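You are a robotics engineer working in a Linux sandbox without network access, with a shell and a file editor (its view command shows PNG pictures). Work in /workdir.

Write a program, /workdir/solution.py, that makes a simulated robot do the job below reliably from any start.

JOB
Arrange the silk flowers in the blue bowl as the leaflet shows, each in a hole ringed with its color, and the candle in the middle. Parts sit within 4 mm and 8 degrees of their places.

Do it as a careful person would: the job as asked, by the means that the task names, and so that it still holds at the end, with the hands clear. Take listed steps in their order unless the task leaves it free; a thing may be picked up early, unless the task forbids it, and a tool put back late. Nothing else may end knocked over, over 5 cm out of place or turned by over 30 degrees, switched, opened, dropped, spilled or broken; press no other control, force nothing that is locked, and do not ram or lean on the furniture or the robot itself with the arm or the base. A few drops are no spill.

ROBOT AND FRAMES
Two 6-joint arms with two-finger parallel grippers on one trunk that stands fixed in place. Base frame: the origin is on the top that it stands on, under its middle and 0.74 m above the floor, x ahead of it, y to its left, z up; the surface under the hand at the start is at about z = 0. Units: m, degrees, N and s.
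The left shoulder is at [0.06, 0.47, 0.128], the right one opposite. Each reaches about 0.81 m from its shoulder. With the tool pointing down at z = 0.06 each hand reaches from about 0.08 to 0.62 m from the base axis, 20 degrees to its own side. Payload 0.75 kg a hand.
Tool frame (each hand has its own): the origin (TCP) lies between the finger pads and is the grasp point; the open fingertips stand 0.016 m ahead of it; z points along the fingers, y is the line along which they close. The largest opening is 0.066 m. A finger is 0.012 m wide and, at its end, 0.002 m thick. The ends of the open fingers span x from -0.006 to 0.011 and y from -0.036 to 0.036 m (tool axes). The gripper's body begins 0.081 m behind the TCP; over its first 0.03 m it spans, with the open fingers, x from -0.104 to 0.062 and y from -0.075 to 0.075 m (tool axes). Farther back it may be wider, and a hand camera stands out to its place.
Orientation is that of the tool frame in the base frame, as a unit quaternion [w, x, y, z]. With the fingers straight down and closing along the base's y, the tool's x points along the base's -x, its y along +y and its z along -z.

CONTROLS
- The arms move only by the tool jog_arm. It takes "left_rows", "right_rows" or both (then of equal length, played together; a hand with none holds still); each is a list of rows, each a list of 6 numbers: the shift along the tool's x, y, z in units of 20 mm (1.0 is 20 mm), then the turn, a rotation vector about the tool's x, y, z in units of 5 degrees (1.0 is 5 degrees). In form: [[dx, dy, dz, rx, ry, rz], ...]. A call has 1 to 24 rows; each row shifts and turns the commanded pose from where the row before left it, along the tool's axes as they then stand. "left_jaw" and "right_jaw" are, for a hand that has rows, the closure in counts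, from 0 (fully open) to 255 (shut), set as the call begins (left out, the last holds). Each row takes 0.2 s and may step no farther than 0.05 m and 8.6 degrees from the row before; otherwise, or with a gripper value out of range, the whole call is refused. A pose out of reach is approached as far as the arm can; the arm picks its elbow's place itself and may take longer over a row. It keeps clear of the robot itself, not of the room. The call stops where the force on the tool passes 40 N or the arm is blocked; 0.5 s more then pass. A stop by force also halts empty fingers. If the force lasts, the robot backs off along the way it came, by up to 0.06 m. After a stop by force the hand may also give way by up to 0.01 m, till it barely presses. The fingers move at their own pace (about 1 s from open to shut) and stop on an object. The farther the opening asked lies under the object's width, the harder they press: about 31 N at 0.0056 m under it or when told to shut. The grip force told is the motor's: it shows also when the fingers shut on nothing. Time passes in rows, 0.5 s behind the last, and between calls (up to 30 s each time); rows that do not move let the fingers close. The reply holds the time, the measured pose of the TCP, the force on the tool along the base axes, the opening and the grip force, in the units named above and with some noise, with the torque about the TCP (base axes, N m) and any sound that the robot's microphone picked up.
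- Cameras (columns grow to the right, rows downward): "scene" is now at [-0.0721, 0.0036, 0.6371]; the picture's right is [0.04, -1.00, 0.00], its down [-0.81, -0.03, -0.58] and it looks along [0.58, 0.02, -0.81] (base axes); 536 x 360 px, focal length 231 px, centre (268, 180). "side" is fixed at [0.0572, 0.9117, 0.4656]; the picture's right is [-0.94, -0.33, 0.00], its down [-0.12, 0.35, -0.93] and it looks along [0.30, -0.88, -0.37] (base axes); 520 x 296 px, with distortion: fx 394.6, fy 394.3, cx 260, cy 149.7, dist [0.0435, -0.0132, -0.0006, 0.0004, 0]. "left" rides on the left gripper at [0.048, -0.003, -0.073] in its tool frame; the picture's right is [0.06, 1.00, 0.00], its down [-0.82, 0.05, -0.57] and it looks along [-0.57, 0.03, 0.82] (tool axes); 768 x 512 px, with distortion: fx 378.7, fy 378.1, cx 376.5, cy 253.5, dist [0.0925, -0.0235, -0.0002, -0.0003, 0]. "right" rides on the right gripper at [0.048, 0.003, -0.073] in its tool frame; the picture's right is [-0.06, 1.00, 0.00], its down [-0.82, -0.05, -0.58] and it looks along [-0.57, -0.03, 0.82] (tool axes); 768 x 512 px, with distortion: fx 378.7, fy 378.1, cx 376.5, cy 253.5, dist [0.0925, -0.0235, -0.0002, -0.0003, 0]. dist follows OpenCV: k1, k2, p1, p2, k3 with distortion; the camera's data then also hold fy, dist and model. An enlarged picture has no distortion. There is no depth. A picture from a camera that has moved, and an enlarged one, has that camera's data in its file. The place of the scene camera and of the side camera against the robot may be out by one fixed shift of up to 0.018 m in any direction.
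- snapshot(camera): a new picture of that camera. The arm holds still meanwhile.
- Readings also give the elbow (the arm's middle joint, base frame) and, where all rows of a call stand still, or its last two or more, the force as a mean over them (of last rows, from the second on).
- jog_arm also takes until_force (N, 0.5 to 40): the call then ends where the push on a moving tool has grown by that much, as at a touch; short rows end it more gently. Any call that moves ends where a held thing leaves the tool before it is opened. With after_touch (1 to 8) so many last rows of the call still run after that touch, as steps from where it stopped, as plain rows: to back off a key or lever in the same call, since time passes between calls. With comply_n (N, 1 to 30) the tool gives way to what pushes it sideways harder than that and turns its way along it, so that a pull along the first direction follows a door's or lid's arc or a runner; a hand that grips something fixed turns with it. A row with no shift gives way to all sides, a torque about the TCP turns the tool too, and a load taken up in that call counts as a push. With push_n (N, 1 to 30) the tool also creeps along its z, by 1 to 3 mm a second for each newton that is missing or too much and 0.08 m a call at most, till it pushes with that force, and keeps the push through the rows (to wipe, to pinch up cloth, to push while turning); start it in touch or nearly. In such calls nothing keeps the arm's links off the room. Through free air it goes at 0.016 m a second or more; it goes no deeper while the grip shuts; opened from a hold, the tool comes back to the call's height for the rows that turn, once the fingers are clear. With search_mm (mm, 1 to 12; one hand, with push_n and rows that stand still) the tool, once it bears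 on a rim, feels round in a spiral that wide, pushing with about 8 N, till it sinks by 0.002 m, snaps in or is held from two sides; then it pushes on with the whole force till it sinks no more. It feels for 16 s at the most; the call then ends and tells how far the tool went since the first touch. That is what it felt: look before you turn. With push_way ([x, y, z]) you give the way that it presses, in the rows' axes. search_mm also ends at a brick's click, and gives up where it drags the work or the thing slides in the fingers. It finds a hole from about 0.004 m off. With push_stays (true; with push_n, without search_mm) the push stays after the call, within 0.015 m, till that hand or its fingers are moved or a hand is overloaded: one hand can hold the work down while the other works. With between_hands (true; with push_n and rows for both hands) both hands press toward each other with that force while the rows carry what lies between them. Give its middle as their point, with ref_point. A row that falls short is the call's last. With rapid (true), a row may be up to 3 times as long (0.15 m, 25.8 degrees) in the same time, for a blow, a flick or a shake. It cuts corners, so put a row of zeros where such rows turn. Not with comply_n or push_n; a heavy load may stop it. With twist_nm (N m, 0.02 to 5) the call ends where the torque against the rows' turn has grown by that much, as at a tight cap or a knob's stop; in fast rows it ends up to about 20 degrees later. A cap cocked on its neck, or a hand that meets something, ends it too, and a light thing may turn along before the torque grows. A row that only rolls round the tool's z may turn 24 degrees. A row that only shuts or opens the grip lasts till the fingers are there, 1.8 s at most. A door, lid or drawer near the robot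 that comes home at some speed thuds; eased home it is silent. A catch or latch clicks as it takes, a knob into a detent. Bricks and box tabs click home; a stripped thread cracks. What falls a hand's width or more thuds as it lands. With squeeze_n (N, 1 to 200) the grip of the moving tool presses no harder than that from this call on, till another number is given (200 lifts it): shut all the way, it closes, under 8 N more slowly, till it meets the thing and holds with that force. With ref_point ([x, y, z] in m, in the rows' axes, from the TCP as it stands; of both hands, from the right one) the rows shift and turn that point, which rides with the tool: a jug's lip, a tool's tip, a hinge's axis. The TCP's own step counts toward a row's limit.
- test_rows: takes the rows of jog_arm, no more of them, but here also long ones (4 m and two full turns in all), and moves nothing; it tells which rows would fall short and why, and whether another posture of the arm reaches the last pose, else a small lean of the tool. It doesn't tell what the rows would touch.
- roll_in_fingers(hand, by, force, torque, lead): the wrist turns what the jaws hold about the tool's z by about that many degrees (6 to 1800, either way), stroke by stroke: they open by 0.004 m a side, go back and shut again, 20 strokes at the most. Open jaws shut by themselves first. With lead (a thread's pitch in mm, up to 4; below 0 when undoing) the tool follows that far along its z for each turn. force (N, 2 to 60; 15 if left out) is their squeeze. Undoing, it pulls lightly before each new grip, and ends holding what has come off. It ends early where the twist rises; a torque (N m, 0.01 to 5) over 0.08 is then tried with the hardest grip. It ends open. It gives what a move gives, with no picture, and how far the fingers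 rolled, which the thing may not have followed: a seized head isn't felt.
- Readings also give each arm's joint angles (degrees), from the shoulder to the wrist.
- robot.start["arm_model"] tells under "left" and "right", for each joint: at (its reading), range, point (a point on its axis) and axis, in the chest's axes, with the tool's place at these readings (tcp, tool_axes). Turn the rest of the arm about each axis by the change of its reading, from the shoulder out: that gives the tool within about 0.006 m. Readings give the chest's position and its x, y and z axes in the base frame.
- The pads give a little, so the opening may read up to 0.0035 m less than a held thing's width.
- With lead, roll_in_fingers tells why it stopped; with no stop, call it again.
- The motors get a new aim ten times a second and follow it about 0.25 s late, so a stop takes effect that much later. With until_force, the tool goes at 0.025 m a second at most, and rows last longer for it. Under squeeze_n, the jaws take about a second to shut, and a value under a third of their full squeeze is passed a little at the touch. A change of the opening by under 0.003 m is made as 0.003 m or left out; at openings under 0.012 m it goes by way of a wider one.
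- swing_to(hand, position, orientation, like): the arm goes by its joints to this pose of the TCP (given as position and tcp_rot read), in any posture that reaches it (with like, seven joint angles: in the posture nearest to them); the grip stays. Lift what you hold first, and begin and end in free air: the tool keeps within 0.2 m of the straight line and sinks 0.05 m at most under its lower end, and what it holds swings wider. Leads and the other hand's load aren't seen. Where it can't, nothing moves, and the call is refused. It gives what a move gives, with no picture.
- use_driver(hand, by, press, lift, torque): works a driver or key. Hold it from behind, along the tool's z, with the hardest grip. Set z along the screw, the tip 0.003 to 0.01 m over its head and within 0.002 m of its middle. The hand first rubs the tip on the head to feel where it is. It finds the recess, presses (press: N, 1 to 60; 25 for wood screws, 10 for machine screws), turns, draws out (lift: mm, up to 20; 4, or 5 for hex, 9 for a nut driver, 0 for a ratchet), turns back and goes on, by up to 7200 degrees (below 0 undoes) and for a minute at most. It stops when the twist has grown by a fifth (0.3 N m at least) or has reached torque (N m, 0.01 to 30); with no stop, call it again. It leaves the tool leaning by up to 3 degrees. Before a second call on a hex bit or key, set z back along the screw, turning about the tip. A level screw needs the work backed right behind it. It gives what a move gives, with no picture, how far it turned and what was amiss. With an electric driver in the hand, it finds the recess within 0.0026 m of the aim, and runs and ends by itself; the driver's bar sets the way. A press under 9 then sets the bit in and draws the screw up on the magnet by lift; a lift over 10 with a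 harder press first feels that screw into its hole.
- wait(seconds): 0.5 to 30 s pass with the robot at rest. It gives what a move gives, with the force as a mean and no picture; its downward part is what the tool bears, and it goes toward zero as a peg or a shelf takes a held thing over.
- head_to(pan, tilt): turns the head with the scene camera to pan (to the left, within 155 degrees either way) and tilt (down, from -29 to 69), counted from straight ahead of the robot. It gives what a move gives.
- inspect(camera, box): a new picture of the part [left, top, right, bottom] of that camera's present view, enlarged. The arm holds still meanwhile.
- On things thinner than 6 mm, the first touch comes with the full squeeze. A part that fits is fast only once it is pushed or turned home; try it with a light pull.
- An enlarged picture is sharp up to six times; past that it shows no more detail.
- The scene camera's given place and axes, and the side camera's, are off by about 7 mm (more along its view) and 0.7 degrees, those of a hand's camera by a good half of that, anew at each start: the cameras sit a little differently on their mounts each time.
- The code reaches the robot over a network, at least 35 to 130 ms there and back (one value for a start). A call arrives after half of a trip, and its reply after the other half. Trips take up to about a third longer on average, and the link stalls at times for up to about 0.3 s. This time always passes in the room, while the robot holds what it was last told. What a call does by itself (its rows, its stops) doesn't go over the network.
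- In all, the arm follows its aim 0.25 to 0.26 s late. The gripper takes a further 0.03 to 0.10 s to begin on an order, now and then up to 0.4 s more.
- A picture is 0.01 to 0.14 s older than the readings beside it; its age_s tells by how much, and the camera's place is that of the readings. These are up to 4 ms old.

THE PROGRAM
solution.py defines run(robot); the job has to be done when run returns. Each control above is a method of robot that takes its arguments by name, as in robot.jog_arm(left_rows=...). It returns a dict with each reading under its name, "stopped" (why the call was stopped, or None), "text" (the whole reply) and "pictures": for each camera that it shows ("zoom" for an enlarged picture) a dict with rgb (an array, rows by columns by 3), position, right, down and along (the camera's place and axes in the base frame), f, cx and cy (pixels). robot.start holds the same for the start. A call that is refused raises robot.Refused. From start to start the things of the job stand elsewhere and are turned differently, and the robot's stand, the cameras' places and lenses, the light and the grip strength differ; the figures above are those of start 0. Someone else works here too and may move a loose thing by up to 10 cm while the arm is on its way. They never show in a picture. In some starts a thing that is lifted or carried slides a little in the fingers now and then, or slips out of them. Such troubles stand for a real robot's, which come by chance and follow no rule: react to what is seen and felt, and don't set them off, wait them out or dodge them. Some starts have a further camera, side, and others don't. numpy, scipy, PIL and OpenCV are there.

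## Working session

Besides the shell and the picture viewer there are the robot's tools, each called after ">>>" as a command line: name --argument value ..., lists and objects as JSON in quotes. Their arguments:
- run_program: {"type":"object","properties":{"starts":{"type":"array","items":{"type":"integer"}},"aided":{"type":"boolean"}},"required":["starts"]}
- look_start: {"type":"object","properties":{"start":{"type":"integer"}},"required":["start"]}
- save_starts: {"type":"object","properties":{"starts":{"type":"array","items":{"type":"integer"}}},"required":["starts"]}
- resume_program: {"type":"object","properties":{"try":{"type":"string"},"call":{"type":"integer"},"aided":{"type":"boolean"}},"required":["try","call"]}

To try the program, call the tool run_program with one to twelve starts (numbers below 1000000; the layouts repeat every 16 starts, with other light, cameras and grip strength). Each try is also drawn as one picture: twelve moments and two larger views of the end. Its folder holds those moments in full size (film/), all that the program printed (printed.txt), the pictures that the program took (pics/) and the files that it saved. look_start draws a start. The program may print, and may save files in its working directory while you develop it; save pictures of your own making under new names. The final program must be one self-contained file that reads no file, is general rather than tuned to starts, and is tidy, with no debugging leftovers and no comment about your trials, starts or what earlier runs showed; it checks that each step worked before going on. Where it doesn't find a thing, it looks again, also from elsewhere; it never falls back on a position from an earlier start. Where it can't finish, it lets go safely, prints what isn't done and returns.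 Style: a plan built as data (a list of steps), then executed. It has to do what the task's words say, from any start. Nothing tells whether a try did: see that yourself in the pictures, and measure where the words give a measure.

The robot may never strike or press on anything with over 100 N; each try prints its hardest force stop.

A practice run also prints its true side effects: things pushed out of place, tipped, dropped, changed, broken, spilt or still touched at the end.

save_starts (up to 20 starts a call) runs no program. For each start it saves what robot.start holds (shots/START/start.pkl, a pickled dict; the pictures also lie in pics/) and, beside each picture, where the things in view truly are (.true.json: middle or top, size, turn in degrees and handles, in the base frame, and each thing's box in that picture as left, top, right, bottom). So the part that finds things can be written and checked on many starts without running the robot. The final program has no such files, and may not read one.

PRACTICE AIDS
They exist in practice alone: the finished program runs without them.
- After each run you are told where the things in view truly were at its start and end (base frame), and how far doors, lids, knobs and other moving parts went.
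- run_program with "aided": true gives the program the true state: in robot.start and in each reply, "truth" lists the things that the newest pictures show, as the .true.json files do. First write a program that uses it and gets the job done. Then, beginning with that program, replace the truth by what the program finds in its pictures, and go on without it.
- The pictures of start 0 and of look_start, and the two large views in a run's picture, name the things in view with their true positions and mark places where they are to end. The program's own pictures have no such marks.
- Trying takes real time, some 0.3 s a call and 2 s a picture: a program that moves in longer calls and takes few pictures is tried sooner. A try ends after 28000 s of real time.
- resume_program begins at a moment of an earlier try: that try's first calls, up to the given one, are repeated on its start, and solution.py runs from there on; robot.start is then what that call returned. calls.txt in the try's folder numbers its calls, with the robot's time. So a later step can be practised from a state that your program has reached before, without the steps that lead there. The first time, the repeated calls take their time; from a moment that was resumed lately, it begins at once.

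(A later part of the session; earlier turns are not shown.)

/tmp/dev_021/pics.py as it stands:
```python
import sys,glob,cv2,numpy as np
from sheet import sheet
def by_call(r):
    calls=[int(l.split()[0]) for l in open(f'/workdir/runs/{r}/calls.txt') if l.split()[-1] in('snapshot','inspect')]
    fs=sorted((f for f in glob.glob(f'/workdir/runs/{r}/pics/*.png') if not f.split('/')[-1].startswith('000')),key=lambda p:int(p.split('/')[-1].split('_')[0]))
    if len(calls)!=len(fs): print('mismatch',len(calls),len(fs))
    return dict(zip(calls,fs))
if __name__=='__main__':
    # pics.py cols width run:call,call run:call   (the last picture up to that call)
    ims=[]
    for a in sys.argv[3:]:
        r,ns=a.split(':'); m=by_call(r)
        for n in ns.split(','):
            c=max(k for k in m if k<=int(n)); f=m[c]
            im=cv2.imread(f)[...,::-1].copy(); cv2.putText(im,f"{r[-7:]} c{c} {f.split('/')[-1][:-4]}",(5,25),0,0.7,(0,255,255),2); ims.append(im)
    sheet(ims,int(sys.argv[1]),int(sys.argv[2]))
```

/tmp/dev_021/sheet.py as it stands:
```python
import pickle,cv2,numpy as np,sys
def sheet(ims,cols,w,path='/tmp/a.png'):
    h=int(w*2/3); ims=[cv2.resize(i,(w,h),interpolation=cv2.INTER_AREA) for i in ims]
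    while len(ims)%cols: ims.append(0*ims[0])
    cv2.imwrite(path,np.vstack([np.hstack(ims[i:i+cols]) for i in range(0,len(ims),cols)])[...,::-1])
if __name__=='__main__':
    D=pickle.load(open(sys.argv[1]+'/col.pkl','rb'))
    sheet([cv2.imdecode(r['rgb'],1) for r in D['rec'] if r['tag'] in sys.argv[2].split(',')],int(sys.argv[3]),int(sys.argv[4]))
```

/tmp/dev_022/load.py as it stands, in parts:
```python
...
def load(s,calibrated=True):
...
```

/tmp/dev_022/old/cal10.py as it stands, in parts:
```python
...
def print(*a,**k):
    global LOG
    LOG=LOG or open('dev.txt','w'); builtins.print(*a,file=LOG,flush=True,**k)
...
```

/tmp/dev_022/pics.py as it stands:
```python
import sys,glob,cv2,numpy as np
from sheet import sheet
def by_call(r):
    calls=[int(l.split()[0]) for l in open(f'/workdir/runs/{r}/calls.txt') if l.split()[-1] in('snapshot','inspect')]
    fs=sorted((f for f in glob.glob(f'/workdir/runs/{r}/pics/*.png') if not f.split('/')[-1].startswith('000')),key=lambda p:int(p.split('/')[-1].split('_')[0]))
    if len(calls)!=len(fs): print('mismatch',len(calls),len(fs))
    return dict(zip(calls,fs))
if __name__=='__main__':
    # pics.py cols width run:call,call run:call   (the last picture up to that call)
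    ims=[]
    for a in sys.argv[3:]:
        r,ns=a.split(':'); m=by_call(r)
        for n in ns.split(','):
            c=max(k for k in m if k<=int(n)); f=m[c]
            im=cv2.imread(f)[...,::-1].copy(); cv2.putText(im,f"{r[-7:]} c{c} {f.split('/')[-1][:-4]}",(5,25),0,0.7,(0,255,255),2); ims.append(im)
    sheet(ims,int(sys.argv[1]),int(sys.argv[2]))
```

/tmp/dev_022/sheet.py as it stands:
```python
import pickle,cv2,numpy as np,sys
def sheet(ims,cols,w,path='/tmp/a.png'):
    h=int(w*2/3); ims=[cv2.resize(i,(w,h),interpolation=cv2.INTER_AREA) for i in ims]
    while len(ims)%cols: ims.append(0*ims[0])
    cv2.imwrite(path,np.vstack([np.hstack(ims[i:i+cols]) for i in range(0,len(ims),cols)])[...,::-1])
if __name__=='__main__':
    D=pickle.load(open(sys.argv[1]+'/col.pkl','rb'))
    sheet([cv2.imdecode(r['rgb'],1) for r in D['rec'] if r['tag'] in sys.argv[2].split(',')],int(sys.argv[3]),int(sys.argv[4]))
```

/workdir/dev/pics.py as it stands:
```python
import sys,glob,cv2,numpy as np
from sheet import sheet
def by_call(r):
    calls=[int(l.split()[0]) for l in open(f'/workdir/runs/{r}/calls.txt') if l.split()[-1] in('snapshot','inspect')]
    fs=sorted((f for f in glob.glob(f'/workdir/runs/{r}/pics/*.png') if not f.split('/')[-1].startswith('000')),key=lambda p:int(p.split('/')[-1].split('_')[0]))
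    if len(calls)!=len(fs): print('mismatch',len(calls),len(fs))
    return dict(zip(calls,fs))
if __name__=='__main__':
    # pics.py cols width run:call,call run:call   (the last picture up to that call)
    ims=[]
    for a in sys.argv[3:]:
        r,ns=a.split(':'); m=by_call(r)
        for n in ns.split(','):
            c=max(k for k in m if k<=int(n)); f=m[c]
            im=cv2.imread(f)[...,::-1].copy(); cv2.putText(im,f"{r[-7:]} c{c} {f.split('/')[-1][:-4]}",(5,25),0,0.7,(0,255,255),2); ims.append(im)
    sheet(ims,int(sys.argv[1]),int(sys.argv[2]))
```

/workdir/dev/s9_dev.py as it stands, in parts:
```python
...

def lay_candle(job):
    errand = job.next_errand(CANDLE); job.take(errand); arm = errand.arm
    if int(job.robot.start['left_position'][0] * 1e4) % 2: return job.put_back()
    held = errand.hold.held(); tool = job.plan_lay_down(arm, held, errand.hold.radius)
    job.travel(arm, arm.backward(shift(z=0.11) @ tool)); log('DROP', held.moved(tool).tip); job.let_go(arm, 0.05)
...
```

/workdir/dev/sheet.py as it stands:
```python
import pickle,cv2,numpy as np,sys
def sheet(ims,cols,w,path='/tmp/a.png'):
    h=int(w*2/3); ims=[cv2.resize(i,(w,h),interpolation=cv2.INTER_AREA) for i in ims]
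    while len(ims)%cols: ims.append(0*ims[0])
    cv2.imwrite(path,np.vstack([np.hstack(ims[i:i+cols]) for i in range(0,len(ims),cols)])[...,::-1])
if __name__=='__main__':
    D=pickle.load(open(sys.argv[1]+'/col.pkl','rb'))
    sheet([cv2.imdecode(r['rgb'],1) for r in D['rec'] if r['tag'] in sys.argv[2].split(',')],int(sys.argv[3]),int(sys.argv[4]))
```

```bash
cd /workdir/dev; cat s6_job.py
```

```text
# ---------------------------------------------------------------- the steps of the job

TRIES = 10
CUP_WIDTH = 0.0274    # opening that is read when the frog is held by its cup
FROG_BALLS = np.vstack([np.c_[circle(-0.015 * UP, 0.04), np.full(8, 0.02)], (0, 0, -0.012, 0.02)])
DESCENT = np.array([0.03, 0.024, 0.018, 0.011, 0.004, -0.002, -0.007, -0.012, -0.017])    # heights over a resting place
CLOSING_IN = np.array([-0.016, -0.006, 0.0])                                            # along the tool, to a grip
ENTRY = np.array([-0.004, 0.0, 0.004, 0.008, 0.012, 0.017])                             # depths under a hole's mouth
HOMING = np.array([-0.006, -0.002, 0.001, 0.004, 0.007, 0.01, 0.013])                  # depths past its bottom
AIMS = 0.003 * np.vstack([np.zeros((2, 3)), direction(np.radians([0, 180, 90, 270]))])    # round a hole that is missed


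class Job(Planner):
    def __init__(self, robot):
        super().__init__(robot)
        self.put_back = None    # sets down what is held
        self.way_back = None    # the arm that is in a tight place, and the postures that take it out
        self.whim = 0.0         # after a setback, choices are shaken up by this much

    def carry_out(self, step):
        """Tries the step, looking anew after each setback. Tells whether it was done."""
        for attempt in range(TRIES):
            self.whim = 0.15 * min(attempt, 4)
            try:
                log('STEP', step.name, attempt)  #DEV
                if attempt:
                    self.look_again()
                step.action(self, *step.arguments)
                return True
            except (Setback, self.robot.Refused, ValueError, IndexError) as trouble:
                log_trouble(trouble)  #DEV
                print(f"{step.name}: {trouble}")
        return False

    # ------------------------------------------------------------ moves that all parts share

    def leave(self):
        if self.way_back:
            (arm, postures), self.way_back = self.way_back, None
            arm.send(arm.rows_through(postures, CAREFUL))

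    def reach_over(self, arm, tool, opening):
        """Brings the open hand before the pose in which it will close."""
        arm.grip(opening)
        self.travel(arm, arm.backward(tool @ shift(z=-BACK_OFF[-1] - 0.01)))

    def close_on(self, arm, tool, width, name):
        postures = arm.backward(backed(tool, [0.05, 0.028, 0.0]))
        self.way_back = arm, postures[:1]
        arm.approach(*postures, self.obstacles(arm))
        reached, met = arm.advance(tool, tool[:3, 2], CLOSING_IN, firmness=12)
        if not met and norm((arm.tool - tool)[:3, 3]) > 0.0022:
            reached, met = arm.advance(tool, tool[:3, 2], [0.0], firmness=8)
        if met and reached < -0.007:
            raise Setback(f"something keeps the fingers from the {name}")
        if met:
            arm.move(arm.backward(backed(tool, [0.001 - reached])), CREEP)
        log('  at grasp', ((inverse(tool) @ arm.tool)[:3, 3] * 1000).round(1), arm.force)  #DEV
        opening = arm.opening
        stopped = arm.grip(0)
        log('  grip', arm.opening, width)  #DEV
        if stopped or abs(arm.opening - width) > 0.003 + 0.25 * width:
            arm.grip(opening)
            raise Setback(f"the fingers did not close on the {name}")
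        self.way_back = None

    def let_go(self, arm, opening):
        arm.grip(opening)
        arm.load = self.put_back = None
        self.way_back = arm, arm.backward(backed(arm.tool, BACK_OFF[1:]))
        self.leave()

    def lower_and_let_go(self, arm, tool, radius):
        self.travel(arm, arm.backward(shift(z=0.11) @ tool))
        arm.advance(tool, -UP, -np.r_[0.09, 0.07, 0.055, 0.04, DESCENT[:-2]], firmness=12)
        self.let_go(arm, min(FULL_OPENING, 2 * radius + 0.016))

    def clear_hands(self):
        """Sets down what is still held, and parks the open hands."""
        self.leave()
        for arm in self.arms:
            if arm.load is not None:
                arm.send([STILL] * 5)
                if arm.opening > EMPTY:
                    self.put_back()
                arm.load = None
        for arm in self.arms:
            self.park(arm)
            arm.grip(FULL_OPENING)

    def look_again(self):
        self.clear_hands()
        self.look_over()
        if self.table.frog_seated:
            self.review_holes()
        self.survey(4 if self.table.frog_seated else 0, (40, 90))

    # ------------------------------------------------------------ getting ready

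    def get_ready(self):
        for arm in self.arms:
            arm.grip(FULL_OPENING)
            arm.take_bearings()
            arm.move([PARKED], FAST)
        self.look_over()
        self.survey(0)

    def calibrate_first(self):
        self.calibrate_on_frog(6)
        self.look_over()
        self.survey(0)

    def calibrate_again(self):
        self.seat_frog()
        self.calibrate_on_frog(5)
        self.look_over()
        self.survey(4)

    # ------------------------------------------------------------ the frog

    def frog_by_hand(self, arm, guess, reach):
        """The frog as the arm's own camera finds it from where it is."""
        frog, agreeing = fit_frog([sight_rings(self.hand_view(arm), guess, reach, 14)], guess, LOOSE_SPREAD / (1, 1, 7, 5, 5, 1))
        log('  frog by hand', agreeing, ((frog - guess)[:3, 3] * 1000).round(1), angle_between(frog[:3, 2], UP).round(1))  #DEV
        if agreeing < 3:
            raise Setback("the frog is not where it should be")
        return frog

    def find_seat(self, arm):
        """Where the middle of the frog's top belongs."""
        table = self.table
        if norm(table.frog[:2, 3] - table.bowl) < BOWL_RADIUS:
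            return np.r_[table.bowl, SEATED_HEIGHT]
        views = self.two_views(arm, circle(np.r_[table.bowl, BOWL_HEIGHT], 0.06), (0.2, 0.28), (60, 90))
        recess, clarity = fit_recess(views, table.bowl)
        log('  recess', recess, clarity)  #DEV
        if clarity < 0.6:
            raise Setback("the bowl's recess is not to be seen")
        table.bowl = recess[:2]
        return recess + UP * (SEATED_HEIGHT - BOWL_HEIGHT)

    def take_frog(self, arm, grasp):
        """Lifts the frog by its cup, and gives its frame in the tool's."""
        table = self.table
        self.reach_over(arm, table.frog @ grasp, 0.05)
        frog = self.frog_by_hand(arm, table.frog, 0.015)
        self.close_on(arm, frog @ grasp, CUP_WIDTH, "frog")
        held = inverse(arm.tool) @ frog
        table.frog, arm.load = None, np.c_[apply(held, FROG_BALLS[:, :3]), FROG_BALLS[:, 3]]
        self.put_back = lambda: self.lower_and_let_go(arm, self.plan_frog_aside(arm, held), CUP_RADIUS)
        arm.move(arm.backward(shifted(arm.tool, [0.04 * UP, 0.09 * UP])), CAREFUL)
        return held

    def check_bowl(self, arm, held):
        """Makes sure that the bowl is still under the held frog."""
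        bowl = shift(*self.table.bowl)
        view = self.head_view(corners(bowl[:3, 3] + 0.05 * UP, (0.1, 0.1, 0.03)), frog_solids(arm.tool @ held))
        found, most = BOWL_OUTLINE.evidence([view], bowl, 0.009)
        log('  bowl under frog', found, most)  #DEV
        if found < 0.3 * most:
            self.park(arm)
            self.overview = self.head.snapshot(self.robot_blockers(self.head))
            self.find_empty_bowl()
            raise Setback("the bowl has been moved")

    def lower_frog(self, arm, held, seat):
        """Sets the held frog down in the recess. If it lands on the edge, it is tried again the way that the edge pushed it."""
        def postures(*heights):
            return arm.backward(shifted(seat @ inverse(held), np.outer(heights, UP)))

        for _ in range(4):
            for _ in range(4):
                before, held = held, inverse(arm.tool) @ self.frog_by_hand(arm, arm.tool @ held, 0.01)
                if arm.tool[2, 3] < (seat @ inverse(held))[2, 3] + 0.05 and norm((held - before)[:2, 3]) < 0.001:
                    break
                arm.approach(*postures(0.07, 0.036, 0.012), self.obstacles(arm))
            free = arm.force
            reached, met = arm.advance(seat @ inverse(held), -UP, -DESCENT, firmness=16)
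            log('  frog down', ((arm.tool @ held - seat)[:3, 3] * 1000).round(1), met, arm.force - free)  #DEV
            if not met:
                break
            if reached > -0.007:
                return seat
            seat = shift(*0.0015 * unit((arm.force - free) * (1, 1, 0))) @ seat
            arm.move(postures(0.07), CAREFUL)
        raise Setback("the frog does not come to rest in the bowl")

    def seat_frog(self):
        table = self.table
        if table.frog_seated:
            return
        arm, grasp, turn = self.plan_frog()
        seat = pose(rot_z(turn), self.find_seat(arm))
        held = self.take_frog(arm, grasp)
        over = arm.backward(shift(z=0.085) @ seat @ inverse(held))
        self.travel(arm, over)
        self.check_bowl(arm, held)
        self.way_back = arm, [over]
        table.frog = self.lower_frog(arm, held, seat)
        self.let_go(arm, 0.05)
        table.frog = self.frog_by_hand(arm, table.frog, 0.008)
        if not table.frog_seated:
            raise Setback("the frog does not sit flat in the bowl")

    # ------------------------------------------------------------ the flowers and the candle

    def next_errand(self, kind):
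        """Chooses a part, looks at it from near by and plans for it as it is then found."""
        sticks = [stick for stick in self.table.loose if stick.kind is kind]
        if not sticks:
            raise Setback(f"no loose {kind.name} is in sight")
        errand = self.plan_errand(sticks, self.whim)
        for _ in range(3):
            arm = errand.arm
            arm.grip(FULL_OPENING)
            errand = self.plan_errand([self.look_closely(arm, errand.stick)], self.whim, errand)
            if errand.arm is arm:
                break
        return errand

    def carry(self, arm, held, radius):
        arm.load = held.balls()
        self.put_back = lambda: self.lay_down(arm, held, radius)

    def take(self, errand):
        arm, hold, stick, table = errand.arm, errand.hold, errand.stick, self.table
        log('  errand', arm.name, 'lean', hold.lean, 'at', hold.at, 'hole', errand.hole and errand.hole.bearing, stick.head)  #DEV
        others = table.built_solids() + table.loose_solids(without=stick)
        self.reach_over(arm, errand.tool, best_opening(errand.tool, hold.radius, others))
        if self.missing(stick, *self.quick_looks(arm, stick)):
            raise Setback(f"the {stick.kind.name} has been moved")
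        self.close_on(arm, errand.tool, hold.width, stick.kind.name)
        table.loose.remove(stick)
        self.carry(arm, hold.held(), hold.radius)
        arm.move(arm.backward(shifted(errand.tool, way_out(stick, others))), CAREFUL)
        if arm.opening < EMPTY:
            raise Setback(f"the {stick.kind.name} did not stay in the fingers")

    def lay_down(self, arm, held, radius):
        tool = self.plan_lay_down(arm, held, radius)
        self.lower_and_let_go(arm, tool, radius)
        self.table.loose.append(held.moved(tool))

    def push_in(self, arm, held, hole, tool, aim):
        """Tries the part in the hole, aiming that far aside. Tells whether it went home; if not, it is taken out again."""
        mouth = self.table.frog @ hole.frame()
        axis, tool = mouth[:3, 2], shift(*mouth[:3, :3] @ aim) @ tool
        over, near, level, inside = arm.backward(shifted(tool, np.outer([OVER_MOUTH, 0.009, 0.0, -0.01], axis)))
        self.travel(arm, over)
        self.way_back = arm, [over]
        with suppress(Setback):
            arm.approach(over, near, inside, self.obstacles(arm))
            self.way_back = arm, [level, over]
            self.table.tried.add(hole)
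            depth, met = arm.advance(tool, -axis, ENTRY, firmness=12)
            if not met:
                depth, met = arm.advance(tool, -axis, hole.depth + HOMING, firmness=6.5)
            log('  pushed', round(depth * 1000, 1), met, arm.force, arm.opening)  #DEV
            if met and depth > hole.depth - 0.008:
                return True
        log('  NOT IN')  #DEV
        self.leave()
        return False

    def insert(self, errand):
        arm, hold, table, held = errand.arm, errand.hold, self.table, errand.hold.held()
        put = self.plan_put(arm, held, hold.radius, errand.hole)
        for aim in AIMS:
            held = self.measure_held(arm, hold, held, arm.backward(put.tool))
            self.carry(arm, held, hold.radius)
            if not self.track_frog():
                log('  LOST FROG')  #DEV
                self.look_over()
                continue
            hole, put = max(((hole, self.plan_put(arm, held, hold.radius, hole)) for hole in table.empty(held.kind)),
                            key=lambda pair: pair[1].score + 2 * (pair[0] is errand.hole))
            if np.isinf(put.score):
                raise Setback(f"the {held.kind.name} can't go into a hole as it is held")
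            if self.push_in(arm, held, hole, put.tool, aim):
                opening = best_opening(arm.tool, hold.radius, table.solids())
                table.filled.append(hole)
                self.let_go(arm, opening)
                return hole
        raise Setback(f"the {held.kind.name} does not go into its hole")

    def check_seated(self, arm, hole):
        stick = seated(hole, self.table.frog)
        if self.missing(stick, *self.quick_looks(arm, stick), lambda: self.two_views(arm, circle(stick.head, 0.02), (0.2, 0.3), (20, 60))):
            if self.track_frog():
                self.table.filled.remove(hole)
            raise Setback(f"the {hole.kind.name} does not stand in its hole")

    def set_parts(self, kind, count):
        """Sets parts of that kind until so many stand in the frog."""
        moves = 0
        while sum(hole.kind is kind for hole in self.table.filled) < count:
            errand = self.next_errand(kind)
            self.take(errand)
            if errand.hole:
                hole = self.insert(errand)
                log_seated(self, errand.arm, hole)  #DEV
                self.check_seated(errand.arm, hole)
                continue
            self.put_back()
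            moves += 1
            if moves > 3:
                raise Setback(f"the {kind.name} can't be brought to where it can go into a hole")

    def finish(self):
        """Checks all parts, sets again any that has come out, and takes the hands away."""
        for kind in KINDS:
            self.set_parts(kind, sum(hole.kind is kind for hole in HOLES))
        self.clear_hands()
        if not self.track_frog():
            raise Setback("the bowl has been moved")
        self.review_holes()
        self.clear_hands()
        if len(self.table.filled) < len(HOLES):
            raise Setback("a part has come out of its hole")


@dataclass(frozen=True)
class Step:
    name: str
    action: callable
    arguments: tuple = ()


PLAN = [
    Step("look over the table", Job.get_ready),
    Step("calibrate on the frog", Job.calibrate_first),
    Step("put the frog into the bowl", Job.seat_frog),
    Step("calibrate on the frog in the bowl and find the flowers", Job.calibrate_again),
    *[Step(f"set {kind.name} {number}", Job.set_parts, (kind, number)) for kind in (MUM, ROSE, TULIP) for number in (1, 2, 3)],
    Step("set the candle", Job.set_parts, (CANDLE, 1)),
    Step("check the centerpiece and take the hands away", Job.finish),
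]


def run(robot):
    job = Job(robot)
    watch(job)  #DEV
    for number, step in enumerate(PLAN):
        if not job.carry_out(step):
            with suppress(Setback, robot.Refused):
                job.clear_hands()
            print("Not done:", "; ".join(step.name for step in PLAN[number:]))
            return
    print("The centerpiece is done.")
```

```bash
cd /workdir/dev; cat show.sh; ./show.sh 023_start85 60 175 | cut -c1-220 | head -120; head -12 s9_dev.py >/dev/null; ls /workdir/runs | tail -12
```

```text
#!/bin/bash
# show.sh run from to
awk -v a=$2 -v b=$3 -F'[][|]' '$2>=a && $2<=b' /workdir/runs/$1/dev.txt | grep -v "${4:-path\|survey\|calibrated\|leaflet\|settle\| plan }" | sed 's/  */ /g' | cut -c1-150
[63|79|113s] frog by hand 7 [-0.1 -0. 0.6] 0.4
[64|80|115s] approach [ 0.5 2.3 -3.8] [-0.13 0.57 0.36 -0.31 -0.22 0.1 ] lag [ 0.13 -0.57 -0.36 0.31 0.22 -0.1 ] way [ 1.2 2.4 2.8 2. -5.2 -1.8] 0.299
[65|81|116s] approach [-0.3 0.5 -0.7] [-0.08 0.29 -0.09 0.11 0.25 -0.05] lag [ 0.19 -0.77 -0.3 0.24 0.04 -0.06] way [ 1.2 2.4 2.8 2. -5.2 -1.8] -0.9
[66|82|117s] approach [ 0.4 0. -0.3] [-0.28 0. 0.06 0.22 -0.15 0.01] lag [ 0.33 -0.77 -0.33 0.13 0.12 -0.07] way [ 1.2 2.4 2.8 2. -5.2 -1.8] -0.100000
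[67|83|119s] advance -16 [-1. -0.2 -0. ] [ 0.6 -0.5 1.7] [ 0.5 -0. 0. -0.3 -0.1 0.2] 1.4
[68|84|120s] advance -6 [-1.4 -0.2 -0.7] [ 0.1 -0.2 0.8] [ 0.5 -0.2 0. -0.1 -0.1 0.1] 0.5
[69|85|122s] advance 0 [-2.1 -1.3 -0.7] [-0.9 0.4 2.3] [ 0.6 -0. -0.1 0.1 0.3 -0.2] 2.0
[70|86|123s] advance 0 [0.7 0.6 0.7] [-0.1 -1. 0.3] [-0.5 0.1 0.1 0.3 -0.2 -0.3] -2.0
[70|86|123s] at grasp [-0.4 -0.8 0.7] [-0.1 -1. 0.3]
[71|87|125s] grip 0.0272 0.0274
[74|91|131s] bowl under frog 8.296045303344727 9.1
[75|92|131s] frog by hand 4 [ 1. -0.4 0.2] 1.8
[76|93|134s] approach [ 0.3 3.9 -8.3] [-0.39 0.51 0.79 0.11 -0.17 0.18] lag [ 0.2 -1.23 -1.08 0.02 0.34 -0.07] way [ 0. 1.8 5.3 2. -6.1 -1.8] 3.0
[77|94|136s] approach [-0.9 -0.6 -2.7] [ 0.18 0.34 -0.04 -0.13 0.09 -0.02] lag [ 0.07 -1.47 -1.06 0.11 0.28 -0.06] way [ 0. 1.8 5.3 2. -6.1 -1.8] 1.09
[78|95|137s] approach [-1.1 -1.2 -1.8] [ 0.17 0.15 0.11 0.07 -0.18 0.03] lag [-0.01 -1.55 -1.11 0.08 0.37 -0.07] way [ 0. 1.8 5.3 2. -6.1 -1.8] 1.5
[79|96|137s] frog by hand 4 [-0.3 0.1 -0.1] 0.1
[80|97|138s] advance -30 [-1.6 1.1 -1.5] [-0.3 -0.6 -4.9] [ 0.2 -0.1 -0.1 0.1 0. -0.2] 0.1
[81|98|140s] advance -24 [-1.4 1.2 -1.9] [ 0.8 -0.5 -4.7] [ 0.2 -0. -0.3 0.1 0.3 -0.1] 0.3
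[82|99|141s] advance -18 [-0.6 -0.5 -1.2] [ 0.1 0.7 -2.6] [ 0.1 -0.1 -0. -0.2 0.3 -0.1] 2.4
[83|100|142s] advance -11 [ 1.1 -2.7 -2.8] [-2.4 6.1 -0.1] [-0.2 -0.2 -0.2 -0.2 0.9 -0.2] 4.9
[84|101|144s] advance -4 [ 1.4 -3. -8.6] [-5. 5.2 11.2] [-0.2 -0.7 -0.6 -0.3 1.4 -0.2] 16.2
[84|101|144s] frog down [ 0.5 3.4 12.5] True [-5.7 6.3 16.2]
[86|103|146s] frog by hand 3 [ 0.3 -0.5 3.4] 0.4
[87|104|149s] approach [1.9 0.8 0.1] [-0.28 -0.03 0.02 0.09 -0.22 0.22] lag [ 0.03 -1.38 -0.91 -0.03 0.32 -0.08] way [ 0. 1.8 5.3 -2. -6.1 1.8] 3.1000
[88|105|150s] approach [1.3 1.2 0.5] [-0.21 0.07 -0.22 -0.03 0.27 -0.08] lag [ 0.18 -1.43 -0.76 -0.01 0.13 -0.02] way [ 0. 1.8 5.3 -2. -6.1 1.8] 4.100
[89|106|152s] approach [-0.7 0.1 -0.5] [ 0.08 -0.22 0.44 -0.07 -0.4 0.06] lag [ 0.13 -1.32 -0.98 0.02 0.33 -0.05] way [ 0. 1.8 5.3 -2. -6.1 1.8] 2.900
[90|107|152s] frog by hand 3 [ 0.1 -0.1 0.3] 1.1
[91|108|153s] advance -30 [-1.7 -1.2 0.9] [-1.3 2.1 -5.6] [ 0.2 -0.1 0.4 -0.2 0.1 0.1] -0.2
[92|109|154s] advance -24 [-0.6 1.8 -0.6] [ 1. 1. -3.1] [ 0.2 0.2 -0.5 -0.1 0.2 0. ] 2.3
[93|110|156s] advance -18 [ 1.9 0.2 -3.2] [-0.2 2.6 4.6] [-0. 0. -0.7 -0.4 0.6 -0.1] 10.0
[94|111|157s] advance -11 [ 2.1 -0.6 -8.9] [-2.3 4. 11.2] [-0.1 -0.5 -0.9 -0.3 1.1 -0.1] 16.6
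[94|111|157s] frog down [ 1.9 1.2 19.9] True [-2.1 3.3 16.6]
[96|113|159s] frog by hand 3 [-0.4 0. 1.4] 0.4
[97|114|162s] approach [ 0.4 0.3 -1. ] [-0.02 0.1 0.04 -0.09 -0.05 -0.04] lag [-0.05 -1.48 -0.95 0.25 0.23 -0.06] way [ 0. 1.8 5.3 2. -6.1 -1.8] 2.099
[98|115|163s] approach [-0.1 -0.7 1.6] [ 0. 0.04 -0.37 0.15 0.32 -0.07] lag [-0.05 -1.51 -0.69 0.14 0.01 -0.01] way [ 0. 1.8 5.3 2. -6.1 -1.8] 1.79999
[99|116|165s] approach [ 0.6 -0. 0.1] [ 0. -0.02 0. -0.13 -0.13 0.24] lag [-0.05 -1.5 -0.69 0.21 0.07 -0.13] way [ 0. 1.8 5.3 2. -6.1 -1.8] 2.69999999
[100|117|165s] frog by hand 3 [-0.1 0.3 -0.2] 0.4
[101|118|166s] advance -30 [-0.9 0.5 -0.7] [-0.5 1. -5.8] [ 0.1 -0.1 -0. 0. 0. -0.1] -0.9
[102|119|167s] advance -24 [ 0.1 1.7 -1.4] [ 1.8 -0.1 -2.7] [ 0. 0. -0.4 0.1 -0. -0.2] 2.2
[103|120|169s] advance -18 [ 2.3 0.5 -4.4] [ 2.6 -0.5 7.8] [-0.3 -0.2 -0.5 0.1 0.3 -0.5] 12.7
[103|120|169s] frog down [ 2.4 0.1 22.4] True [ 1.6 0.9 12.7]
[105|122|171s] frog by hand 3 [ 0.1 -0.4 1.3] 0.9
[106|123|174s] approach [-0.1 -0.3 -0.2] [ 0.03 0.13 -0.18 -0.01 0.17 -0.19] lag [-0.16 -1.62 -0.32 0.17 -0.1 0.22] way [ 0. 1.8 5.3 -2. -6.1 1.8] 2.9
[107|124|175s] approach [-0.2 0.5 -0.7] [-0.01 -0.09 0.27 -0.04 -0.17 0.07] lag [-0.15 -1.56 -0.51 0.2 0.02 0.17] way [ 0. 1.8 5.3 -2. -6.1 1.8] 2.5
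[108|125|176s] approach [-0.6 -0.4 0.9] [-0.02 -0.07 -0.07 0.23 0.12 0.15] lag [-0.15 -1.52 -0.48 0.08 -0.04 0.09] way [ 0. 1.8 5.3 -2. -6.1 1.8] 3.10
[109|126|176s] frog by hand 3 [-0. -0. 0.2] 0.3
[110|127|178s] advance -30 [-0.6 0.6 0.4] [-0.7 0.7 -5.3] [-0. 0. 0.1 0.2 -0.1 0.1] -0.5
[111|128|179s] advance -24 [ 1.5 0.2 -0.7] [ 2.7 -1.6 -2.1] [-0.1 -0. -0.1 -0.2 -0.1 0.1] 2.7
[112|129|180s] advance -18 [ 1.6 0.4 -2. ] [ 1.8 -0.9 2. ] [-0.1 -0.1 -0.2 -0.2 -0. 0.2] 6.8
[113|130|182s] advance -11 [ 0.4 2.3 -3.5] [ 2.7 -3. -1.6] [ 0.1 -0.5 0. -0.1 -0.6 0.3] 3.2
[114|131|183s] advance -4 [-1.4 2.8 -6.7] [-0.2 -0.7 2.9] [ 0.3 -0.7 -0.2 -0.1 -0.1 0.4] 7.7
[115|132|185s] advance 2 [ -2.8 3.7 -10.9] [-2.3 0.6 11.8] [ 0.5 -0.9 -0.6 -0.1 0.4 0.4] 16.6
[115|132|185s] frog down [-1.4 -4.5 9. ] True [-2.4 -0.4 16.6]
[116|133|187s] SETBACK Setback('the frog does not come to rest in the bowl') 
[116|133|187s] STEP put the frog into the bowl 1
[121|138|200s] advance -90 [ 0.6 -2.1 -1. ] [ 0.4 0.6 -4.7] [-0. -0.4 0.3 -0.2 0.2 -0. ] 0.1
[122|139|202s] advance -70 [ 0.5 -0. -1. ] [-0.4 0.6 -5.4] [-0. -0.1 -0.1 -0.2 0.1 -0.1] -0.6
[123|140|204s] advance -55 [-1.1 0.7 -0.8] [ 1. 0.1 -5.3] [ 0. 0. -0.2 0.3 0.2 -0.1] -0.5
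[124|141|206s] advance -40 [-1. -0.5 0.4] [ 0.1 0.4 -4.6] [ 0. -0. 0.1 0.2 0. -0.3] 0.2
[125|142|208s] advance -30 [-1.1 -0.2 -0.2] [-0.5 0.4 -4.6] [ 0.1 -0. -0. 0.2 0.1 -0.4] 0.2
[126|143|209s] advance -24 [ 0. -0.3 -0.2] [ 0.8 0.2 -5.2] [ 0. -0.1 0.1 -0.1 -0. -0.1] -0.4
[127|144|210s] advance -18 [0.3 0.7 0. ] [-0.3 -0.1 -5.1] [ 0. 0.1 -0.2 -0.1 0. -0.1] -0.3
[128|145|212s] advance -11 [0.3 0.4 0.5] [ 0.6 0. -4.6] [ 0. 0.1 -0. -0.1 -0.1 0.1] 0.2
[129|146|213s] advance -4 [ 0.7 1.4 -1.7] [-0.2 0.8 -1.9] [ 0. 0. -0.4 -0.3 0.2 0.1] 2.9
[130|147|215s] advance 2 [ 1. 0.5 -3.8] [-0.4 1.5 7.9] [-0. -0.5 -0.1 -0.3 0.2 0.2] 12.7
[136|153|227s] bowl [0.3807 0.1169] 0.8504351591452574
[137|155|227s] frog [0.21 0.1103 0.03 ] [0.211 0.111 0.0304] [0.0018 0.0025 1. ] 9
[148|172|247s] recess [0.3782 0.118 0.0698] 0.9765539
[152|176|256s] frog by hand 7 [ 0.9 0.4 -0.4] 0.2
[153|177|259s] approach [ 0.6 2.3 -6.1] [-0.24 0.77 0.2 0.07 0.02 -0.21] lag [ 0.24 -0.77 -0.2 -0.07 -0.02 0.21] way [ 1.2 1.8 2.2 2. -3.9 -1.8] 3.0
[154|178|260s] approach [-0.4 0. -3.5] [ 0.12 0.48 0.04 -0.15 -0.13 0.11] lag [ 0.16 -1.1 -0.23 0.03 0.07 0.13] way [ 1.2 1.8 2.2 2. -3.9 -1.8] 1.5
[155|179|261s] approach [ 0.4 0.2 -0.5] [-0.04 0.32 -0.34 -0.04 0.5 0.19] lag [ 0.18 -1.26 -0.06 0.05 -0.18 0.04] way [ 1.2 1.8 2.2 2. -3.9 -1.8] 2.5
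[156|180|262s] advance -16 [-0.6 0.1 -2.7] [-0.7 -0.8 0.3] [ 0. -0.3 -0.1 0.1 0.2 -0.4] -0.7
[157|181|264s] advance -6 [-0.1 0. -1.3] [ 0.1 -0.9 1.1] [ 0. -0.2 0.1 -0. -0. -0.1] 0.1
[158|182|266s] advance 0 [-0.5 -0.4 0.1] [0.7 0.4 1. ] [ 0.1 -0.2 0.3 -0.1 -0.3 0.1] 0.0
[158|182|266s] at grasp [0.3 0.6 0.1] [0.7 0.4 1. ]
[159|183|268s] grip 0.027 0.0274
[162|187|274s] bowl under frog 8.38335132598877 9.1
[163|188|274s] frog by hand 5 [ 0. 0.3 -0.3] 1.5
[164|189|277s] approach [ 2.1 4.1 -6. ] [-0.58 0.57 0.25 0.14 0.2 -0.13] lag [ 0.67 -1.46 -0.43 -0.09 -0.3 0.35] way [ 0. 1.8 5.4 -2. -6.1 1.8] 3.8
[165|190|278s] approach [-3.6 -2.5 -3.9] [0.52 0.38 0.14 0.01 0.01 0.32] lag [ 0.31 -1.72 -0.53 -0.1 -0.31 0.13] way [ 0. 1.8 5.4 -2. -6.1 1.8] 3.0999
[166|191|279s] approach [-1.4 -2.1 -1.5] [ 0.36 0.19 -0.02 -0.18 -0.15 0.13] lag [ 0.13 -1.82 -0.52 -0.01 -0.23 0.06] way [ 0. 1.8 5.4 -2. -6.1 1.8] 3
[167|192|279s] frog by hand 5 [-0.1 0.2 0.2] 0.1
[168|193|281s] advance -30 [-0.2 0.4 -0.4] [ 0.8 -0.9 -5.8] [ 0. 0. -0.1 0. 0. -0. ] -1.1
[169|194|282s] advance -24 [-0.3 0.2 -1.9] [ 0.2 -1.2 -5.5] [ 0.1 -0.3 0.2 -0. -0.2 0.1] -0.8
[170|195|284s] advance -18 [ 0. 0.4 -2.1] [ 1.3 -0.3 -5.8] [ 0. -0.3 0. -0. -0.1 0.1] -1.1
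[171|196|285s] advance -11 [ 0. -0.2 -0.2] [-0.4 0.9 -4.6] [ 0. -0.1 0.2 -0.1 -0.1 0.1] 0.1
[172|197|286s] advance -4 [ 0.4 0.2 -0.7] [-0.1 0.2 -5.1] [-0. 0.1 -0.3 -0.1 0.2 0.2] -0.4
[173|198|288s] advance 2 [ 0.4 0.1 -3. ] [-0.3 -0.8 4.6] [-0. -0.1 -0.4 -0. 0.5 0. ] 9.3
[174|199|289s] advance 7 [ 0.4 -0. -7.9] [-1.7 0. 9. ] [-0. -0.6 -0.5 -0.1 0.8 0.1] 13.7
[174|199|289s] frog down [0.5 0.1 0.9] True [-2.5 0.6 13.7]
022_start76
022_start77
022_start78
022_start79
023_start80
023_start81
023_start82
023_start85
023_start88
023_start91
023_start93
023_start94
```

```bash
cd /workdir/dev; ./show.sh 023_start85 0 63 "zzz" | cut -c1-220 | head -80; sed -n 55,90p /workdir/runs/023_start85/calls.txt | cut -c1-160; ls /workdir/runs/023_start85
```

```text
[0|0|0s] STEP look over the table 0
[2|2|3s] bearings left [ 0. -0.3 -2.8]
[5|5|8s] bearings right [-0.1 0. -3.3]
[8|8|12s] bowl [0.3565 0.1296] 0.850083216642722
[9|10|12s] frog [0.1249 0.2802 0.03 ] [0.1285 0.2867 0.0286] [0.001 0.0016 1. ] 8
[9|10|12s] leaflet [0.5183 0.1353] 0.9340096498147036 holders [array([ 0.2052, -0.2072]), array([ 0.3376, -0.2402]), array([0.4033, 0.4061])]
[15|22|12s] survey chrys mid [0.354 0.544 0.014] axis [ 0.99 -0.02 0.17] fit [0.91 0.82 0.95] score 40
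[15|22|12s] survey chrys mid [ 0.488 -0.139 0.014] axis [-0.32 -0.92 0.2 ] fit [0.96 0.95 0.93] score 37
[15|22|12s] survey rose mid [ 0.309 -0.33 0.058] axis [-0.37 -0.32 -0.87] fit [0.88 0.06 0.95] score 36
[15|22|12s] survey rose mid [ 0.164 -0.003 0.013] axis [-0.88 0.44 0.16] fit [0.85 0.88 1. ] score 30
[15|22|12s] survey rose mid [ 0.201 -0.512 0.015] axis [-0.23 0.96 0.19] fit [0.78 0.78 1. ] score 28
[15|22|12s] survey tulip mid [ 0.336 -0.444 0.01 ] axis [-0.99 -0.06 0.09] fit [0.94 0.89 1. ] score 47
[15|22|12s] survey tulip mid [ 0.282 -0.027 0.01 ] axis [-0.62 0.78 0.09] fit [0.85 0.8 0.99] score 29
[15|22|12s] survey tulip mid [ 0.401 -0.369 0.011] axis [ 0.99 -0.16 0.04] fit [ 0.8 -0.54 0.97] score 23
[15|22|12s] survey candl mid [0.383 0.473 0.102] axis [ 0.01 -0.01 1. ] fit [0.82 0. 0.97] score 20
[15|22|12s] STEP calibrate on the frog 0
[16|24|12s] path left 0.035 1
[18|26|21s] path left 0.035 1
[20|28|27s] path left 0.035 1
[23|31|37s] path left 0.035 1
[25|33|41s] path left 0.035 1
[27|35|46s] path left 0.035 1
[29|37|51s] path left 0.035 1
[30|38|54s] path right 0.035 1
[32|40|59s] path right 0.035 1
[34|42|62s] path right 0.035 1
[36|44|64s] path right 0.035 1
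[39|47|71s] path right 0.035 1
[41|49|75s] path right 0.035 1
[43|51|78s] path right 0.035 1
[45|53|85s] calibrated [('s', 8, np.float64(0.04)), ('l', 8, np.float64(0.08)), ('l', 7, np.float64(0.09)), ('l', 5, np.float64(0.08)), ('l', 6, np.fl
[46|55|85s] track 8 [ 0.0181 0.014 -0.0064] -0.0
[48|57|87s] bowl [0.3813 0.1165] 0.8544492721557616
[49|59|87s] track 8 [ 0.0047 -0.0031 -0.0044] -0.0
[49|59|87s] leaflet [0.5477 0.1203] 0.9306241548978366 holders [array([ 0.2279, -0.2263]), array([0.4296, 0.3984]), array([ 0.3634, -0.2594])]
[55|71|87s] survey chrys mid [0.378 0.535 0.014] axis [ 0.98 -0.05 0.19] fit [0.92 0.78 0.95] score 43
[55|71|87s] survey chrys mid [ 0.518 -0.157 0.014] axis [-0.3 -0.94 0.18] fit [0.97 0.97 0.99] score 41
[55|71|87s] survey rose mid [ 0.325 -0.407 0.013] axis [-0.15 0.98 0.16] fit [0.85 0.48 1. ] score 43
[55|71|87s] survey rose mid [ 0.186 -0.018 0.013] axis [-0.89 0.44 0.16] fit [0.86 0.86 1. ] score 30
[55|71|87s] survey rose mid [ 0.223 -0.536 0.013] axis [-0.23 0.96 0.16] fit [0.78 0.8 1. ] score 29
[55|71|87s] survey tulip mid [ 0.361 -0.466 0.011] axis [-1. -0.07 0.06] fit [0.95 0.98 0.99] score 40
[55|71|87s] survey tulip mid [ 0.306 -0.044 0.011] axis [-0.62 0.78 0.08] fit [0.85 0.81 0.99] score 34
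[55|71|87s] survey candl mid [0.412 0.469 0.102] axis [0.01 0. 1. ] fit [0.89 0. 0.97] score 19
[55|71|87s] STEP put the frog into the bowl 0
[55|71|87s] frog plan [11.7 11.5 10.2 10.4 10.6 10.6 11.5 11.5] 19.19941281987416 left [ 0. 0. -1.] 0.0
[55|71|87s] path left 0.035 1
[57|73|99s] path left 0.035 1
[59|75|102s] recess [0.3795 0.1172 0.0693] 0.9986376
[60|76|104s] path left 0.035 1
[63|79|113s] frog by hand 7 [-0.1 -0. 0.6] 0.4
55 88.6 s inspect
56 98.9 s jog_arm
57 99.0 s snapshot
58 102.3 s jog_arm
59 102.4 s snapshot
60 104.5 s jog_arm
61 110.0 s jog_arm
62 112.8 s jog_arm
63 112.9 s snapshot
64 115.2 s jog_arm
65 116.2 s jog_arm
66 117.2 s jog_arm
67 118.8 s jog_arm
68 120.4 s jog_arm
69 121.8 s jog_arm
70 123.1 s jog_arm
71 125.3 s jog_arm
72 128.6 s jog_arm
73 131.2 s jog_arm
74 131.3 s inspect
75 131.5 s snapshot
76 134.4 s jog_arm
77 135.6 s jog_arm
78 136.7 s jog_arm
79 136.8 s snapshot
80 138.2 s jog_arm
81 139.6 s jog_arm
82 141.0 s jog_arm
83 142.4 s jog_arm
84 143.8 s jog_arm
85 146.2 s jog_arm
86 146.3 s snapshot
87 149.1 s jog_arm
88 150.3 s jog_arm
89 151.5 s jog_arm
90 151.6 s snapshot
calls.txt
dev.txt
dumps.pkl
film
film.png
pics
printed.txt
solution.py
```

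```bash
cd /workdir/dev; python pics.py 3 600 023_start85:63,75,79,86,96,109 ; python - <<'E'
import pickle,numpy as np
f=open('/workdir/runs/023_start85/dumps.pkl','rb')
while True:
    try:d=pickle.load(f)
    except Exception as e: print(e); break
    if d['call']<200: print(d['tag'],d['call'],[(t['name'],np.round(t['centre'],4)) for t in d['truth'] if 'bowl' in t['name'] or 'frog' in t['name']])
E
```

```text
survey 15 [('footed bowl', array([0.378, 0.119, 0.036])), ('flower frog', array([0.149, 0.276, 0.027]))]
survey 55 [('footed bowl', array([0.378, 0.119, 0.036])), ('flower frog', array([0.149, 0.276, 0.027]))]
survey 143 [('footed bowl', array([0.377, 0.119, 0.036])), ('flower frog', array([0.211, 0.113, 0.027]))]
Ran out of input
```

View /tmp/a.png

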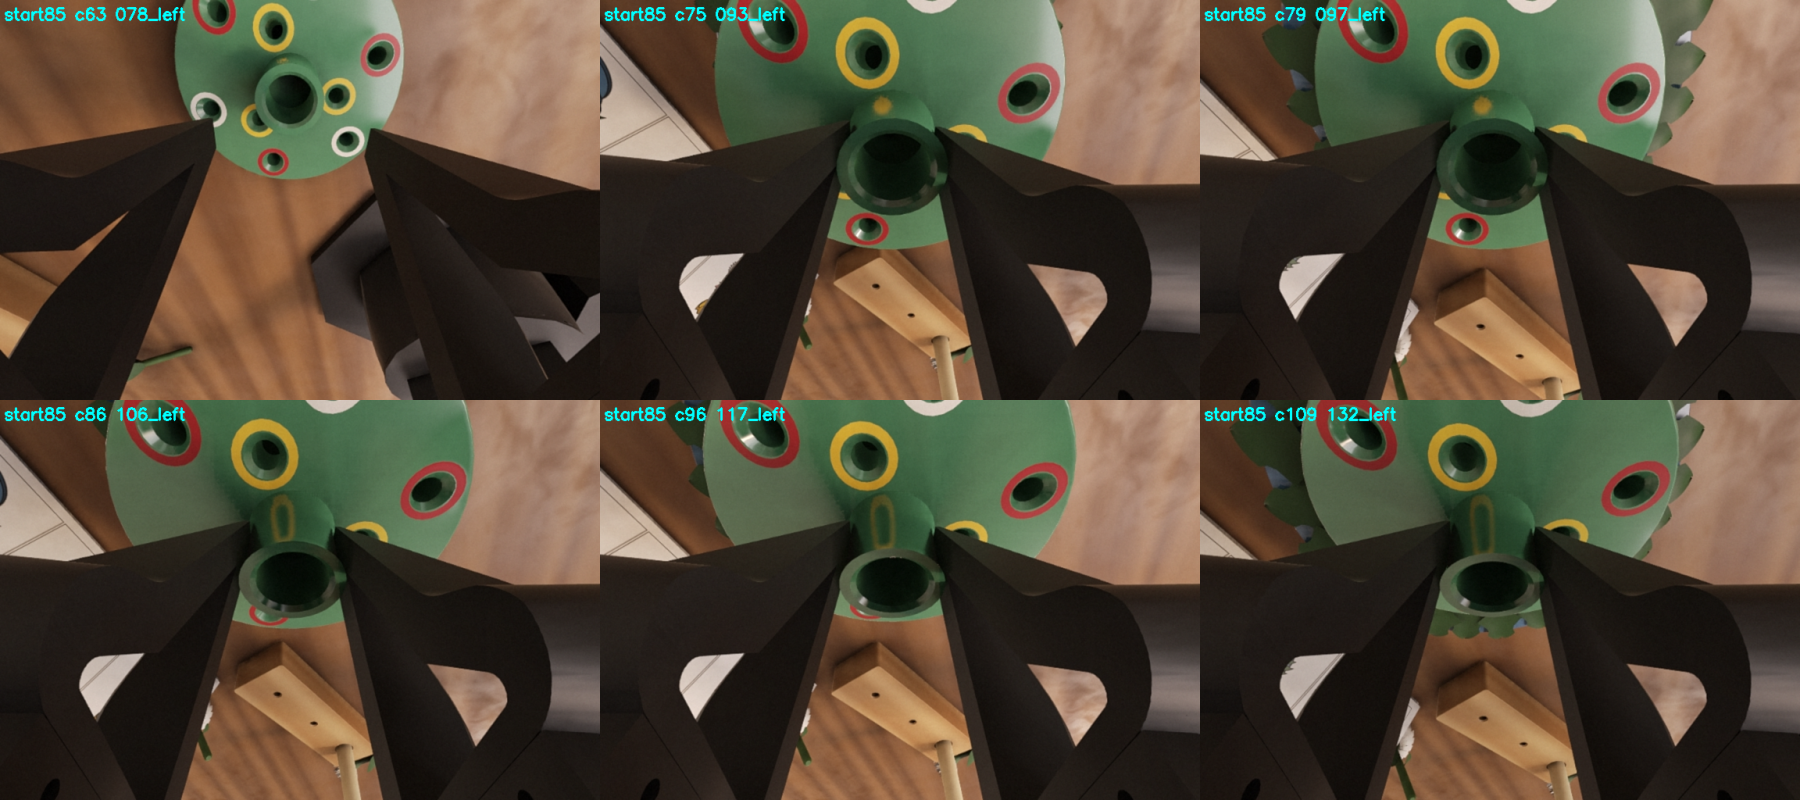

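```bash
cd /workdir/dev; cp -r /workdir/dev /tmp/dev_023; cat trand.py; cat tplan.py; cat ed.py; python - <<'E'
s=open('s9_dev.py').read()
i=s.index('\ndef lay_candle')
open('s9_dev.py','w').write(s[:i])
E
tail -5 s9_dev.py; grep -h "errand.*lean -120" /workdir/runs/0[12]*_start*/dev.txt | wc -l; grep -A14 "errand.*lean -120" /workdir/runs/0[12]*_start*/dev.txt | grep "errand\|grip \|SETBACK" | cut -c14-170 | head -40
```

```text
# random lying places of one part among the others: how often is there a way to get it into a hole
exec(open('/workdir/dev/load.py').read())
k=KINDS[int(sys.argv[1])]; N=int(sys.argv[2]); G=np.random.default_rng(1)
for s in map(int,sys.argv[3:]):
    D=pickle.load(open(f'../data/col{s}.pkl','rb')); job=Job(robot_of(s)); job.table=tb=table_of(D); t0=time.time()
    all_=[Stick([k for k in KINDS if k.name==n][0],t,a) for n,t,a in pickle.load(open(f'../data/sticks{s}.pkl','rb'))]
    arm,g,turn=job.plan_frog(); tb.frog=pose(rot_z(turn),[*tb.bowl,0.077]); line=f'{s}:'
    for n in range(N):
        tb.loose=[x for x in all_ if KINDS.index(x.kind)>KINDS.index(k)]
        mine=[h for h in HOLES if h.kind is k]; last=mine[G.integers(len(mine))]
        tb.filled=[h for h in HOLES if KINDS.index(h.kind)<=KINDS.index(k) and h is not last]
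        while True:
            a=direction(G.uniform(0,7),np.radians(k.lying_slope)); st=Stick(k,G.uniform((0.08,-0.45,k.stem_radius),(0.58,0.5,k.stem_radius))-a*(1,1,0)*k.length/2,a); b=st.balls(20)
            if (gaps(b[:,:3],tb.solids()+ROBOT_SOLIDS)-b[:,3]).min()>0: break
        tb.loose.append(st); line+=' '
        for _ in range(4):
            try:
                e=job.plan_errand([st],0); tb.loose.remove(st); line+=f'{e.arm.name[0]}{e.hold.lean}'+('s' if e.hold.at<k.head else 'a' if e.hold.ahead else '')
                if e.hole: break
                st=e.hold.held().moved(job.plan_lay_down(e.arm,e.hold.held(),e.hold.radius)); line+='>'
                st=Stick(k,st.tip*(1,1,0)+UP*k.stem_radius,direction(np.arctan2(st.axis[1],st.axis[0]),np.radians(k.lying_slope))); tb.loose.append(st)
            except Setback as x: line+=f'!!{str(x)[:8]}{st.tip[:2].round(2).tolist()}{st.head[:2].round(2).tolist()}'; break
    print(line,f'{time.time()-t0:.0f}s',flush=True)
exec(open('/workdir/dev/load.py').read())
for s in map(int,sys.argv[1:]):
    D=pickle.load(open(f'../data/col{s}.pkl','rb')); job=Job(robot_of(s)); job.table=tb=table_of(D); t0=time.time()
    tb.loose=[Stick([k for k in KINDS if k.name==n][0],t,a) for n,t,a in pickle.load(open(f'../data/sticks{s}.pkl','rb'))]
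    arm,g,turn=job.plan_frog(); tb.frog=pose(rot_z(turn),[*tb.bowl,0.077]); line=f'{s} frog {arm.name[0]} {np.degrees(np.arccos(-g[2,2])):.0f} turn {np.degrees(turn):.0f} ({time.time()-t0:.0f}s)'
    for k in KINDS:
        line+=' | '
        for _ in range(7):
            st=[x for x in tb.loose if x.kind is k]
            if not st: break
            try:
                e=job.plan_errand(st,0); tb.loose.remove(e.stick); line+=f' {e.arm.name[0]}{e.hold.lean}'+('s' if e.hold.at<k.head else 'a' if e.hold.ahead else '')
                if e.hole: line+=f'/{job.plan_put(e.arm,e.hold.held(),e.hold.radius,e.hole).score:.1f}'; tb.filled.append(e.hole)
                else: line+='>'; tb.loose.append(e.hold.held().moved(job.plan_lay_down(e.arm,e.hold.held(),e.hold.radius)))
            except Setback as x: line+=f' !!{x} {[x.head.round(2).tolist() for x in st]}'; break
    print(line,f'{time.time()-t0:.0f}s',flush=True)
class F:
    def __init__(s,p): s.p='/workdir/dev/'+p; s.t=open(s.p).read()
    def rep(s,a,b):
        assert s.t.count(a)==1,(s.t.count(a),a); s.t=s.t.replace(a,b); s.save(); return s
    def between(s,a,b,new):
        i=s.t.index(a); j=s.t.index(b,i) if b else len(s.t); s.t=s.t[:i]+new+s.t[j:]; s.save(); return s
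    def save(s): open(s.p,'w').write(s.t)
def log_holders(before, after):
    for a, b in zip(before, after):
        if a is not b:
            ts = [t for t in STATE['truth'] if 'holder' in t['name']]
            log('   holder', b.middle[:2].round(3), 'moved', ((inverse(a.frame) @ b.frame)[:2, 3] * 1000).round(1), np.degrees((inverse(a.frame) @ b.frame)[1, 0]).round(1), *(['ERR', (min((b.middle - t['centre'] for t in ts), key=norm)[:2] * 1000).round(1)] if ts else []))
7
/021_start32/dev.txt:[600|674|1117s]   errand right lean -120 at 0.158 hole None [ 0.5282 -0.0258  0.0165]
/021_start32/dev.txt-[609|683|1136s]   grip 0.0242 0.023
/022_start64/dev.txt:[567|641|1023s]   errand right lean -120 at 0.103 hole None [ 0.4951 -0.206   0.0199]
/022_start64/dev.txt-[577|651|1041s]   grip 0.0067 0.032
/022_start64/dev.txt-[578|652|1043s] SETBACK Setback('the fingers did not close on the red rose') 
/022_start64/dev.txt:[839|944|1530s]   errand right lean -120 at 0.158 hole None [ 0.528  -0.0284  0.0164]
/022_start64/dev.txt-[850|955|1554s]   grip 0.0245 0.023
/023_start80/dev.txt:[509|584|912s]   errand right lean -120 at 0.103 hole None [ 0.4954 -0.205   0.0205]
/023_start80/dev.txt-[520|595|932s]   grip 0.007 0.032
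/023_start80/dev.txt-[521|596|935s] SETBACK Setback('the fingers did not close on the red rose') 
/023_start80/dev.txt:[910|1021|1661s]   errand right lean -120 at 0.158 hole None [ 0.5299 -0.0272  0.0166]
/023_start80/dev.txt-[921|1032|1684s]   grip 0.0247 0.023
/023_start82/dev.txt:[525|575|994s]   errand right lean -120 at 0.158 hole None [ 0.257  -0.0354  0.0171]
/023_start82/dev.txt-[539|589|1022s]   grip 0.0251 0.023
/023_start94/dev.txt:[406|447|710s]   errand left lean -120 at 0.103 hole None [0.2309 0.0837 0.0225]
/023_start94/dev.txt-[416|457|729s]   grip 0.0334 0.032
```

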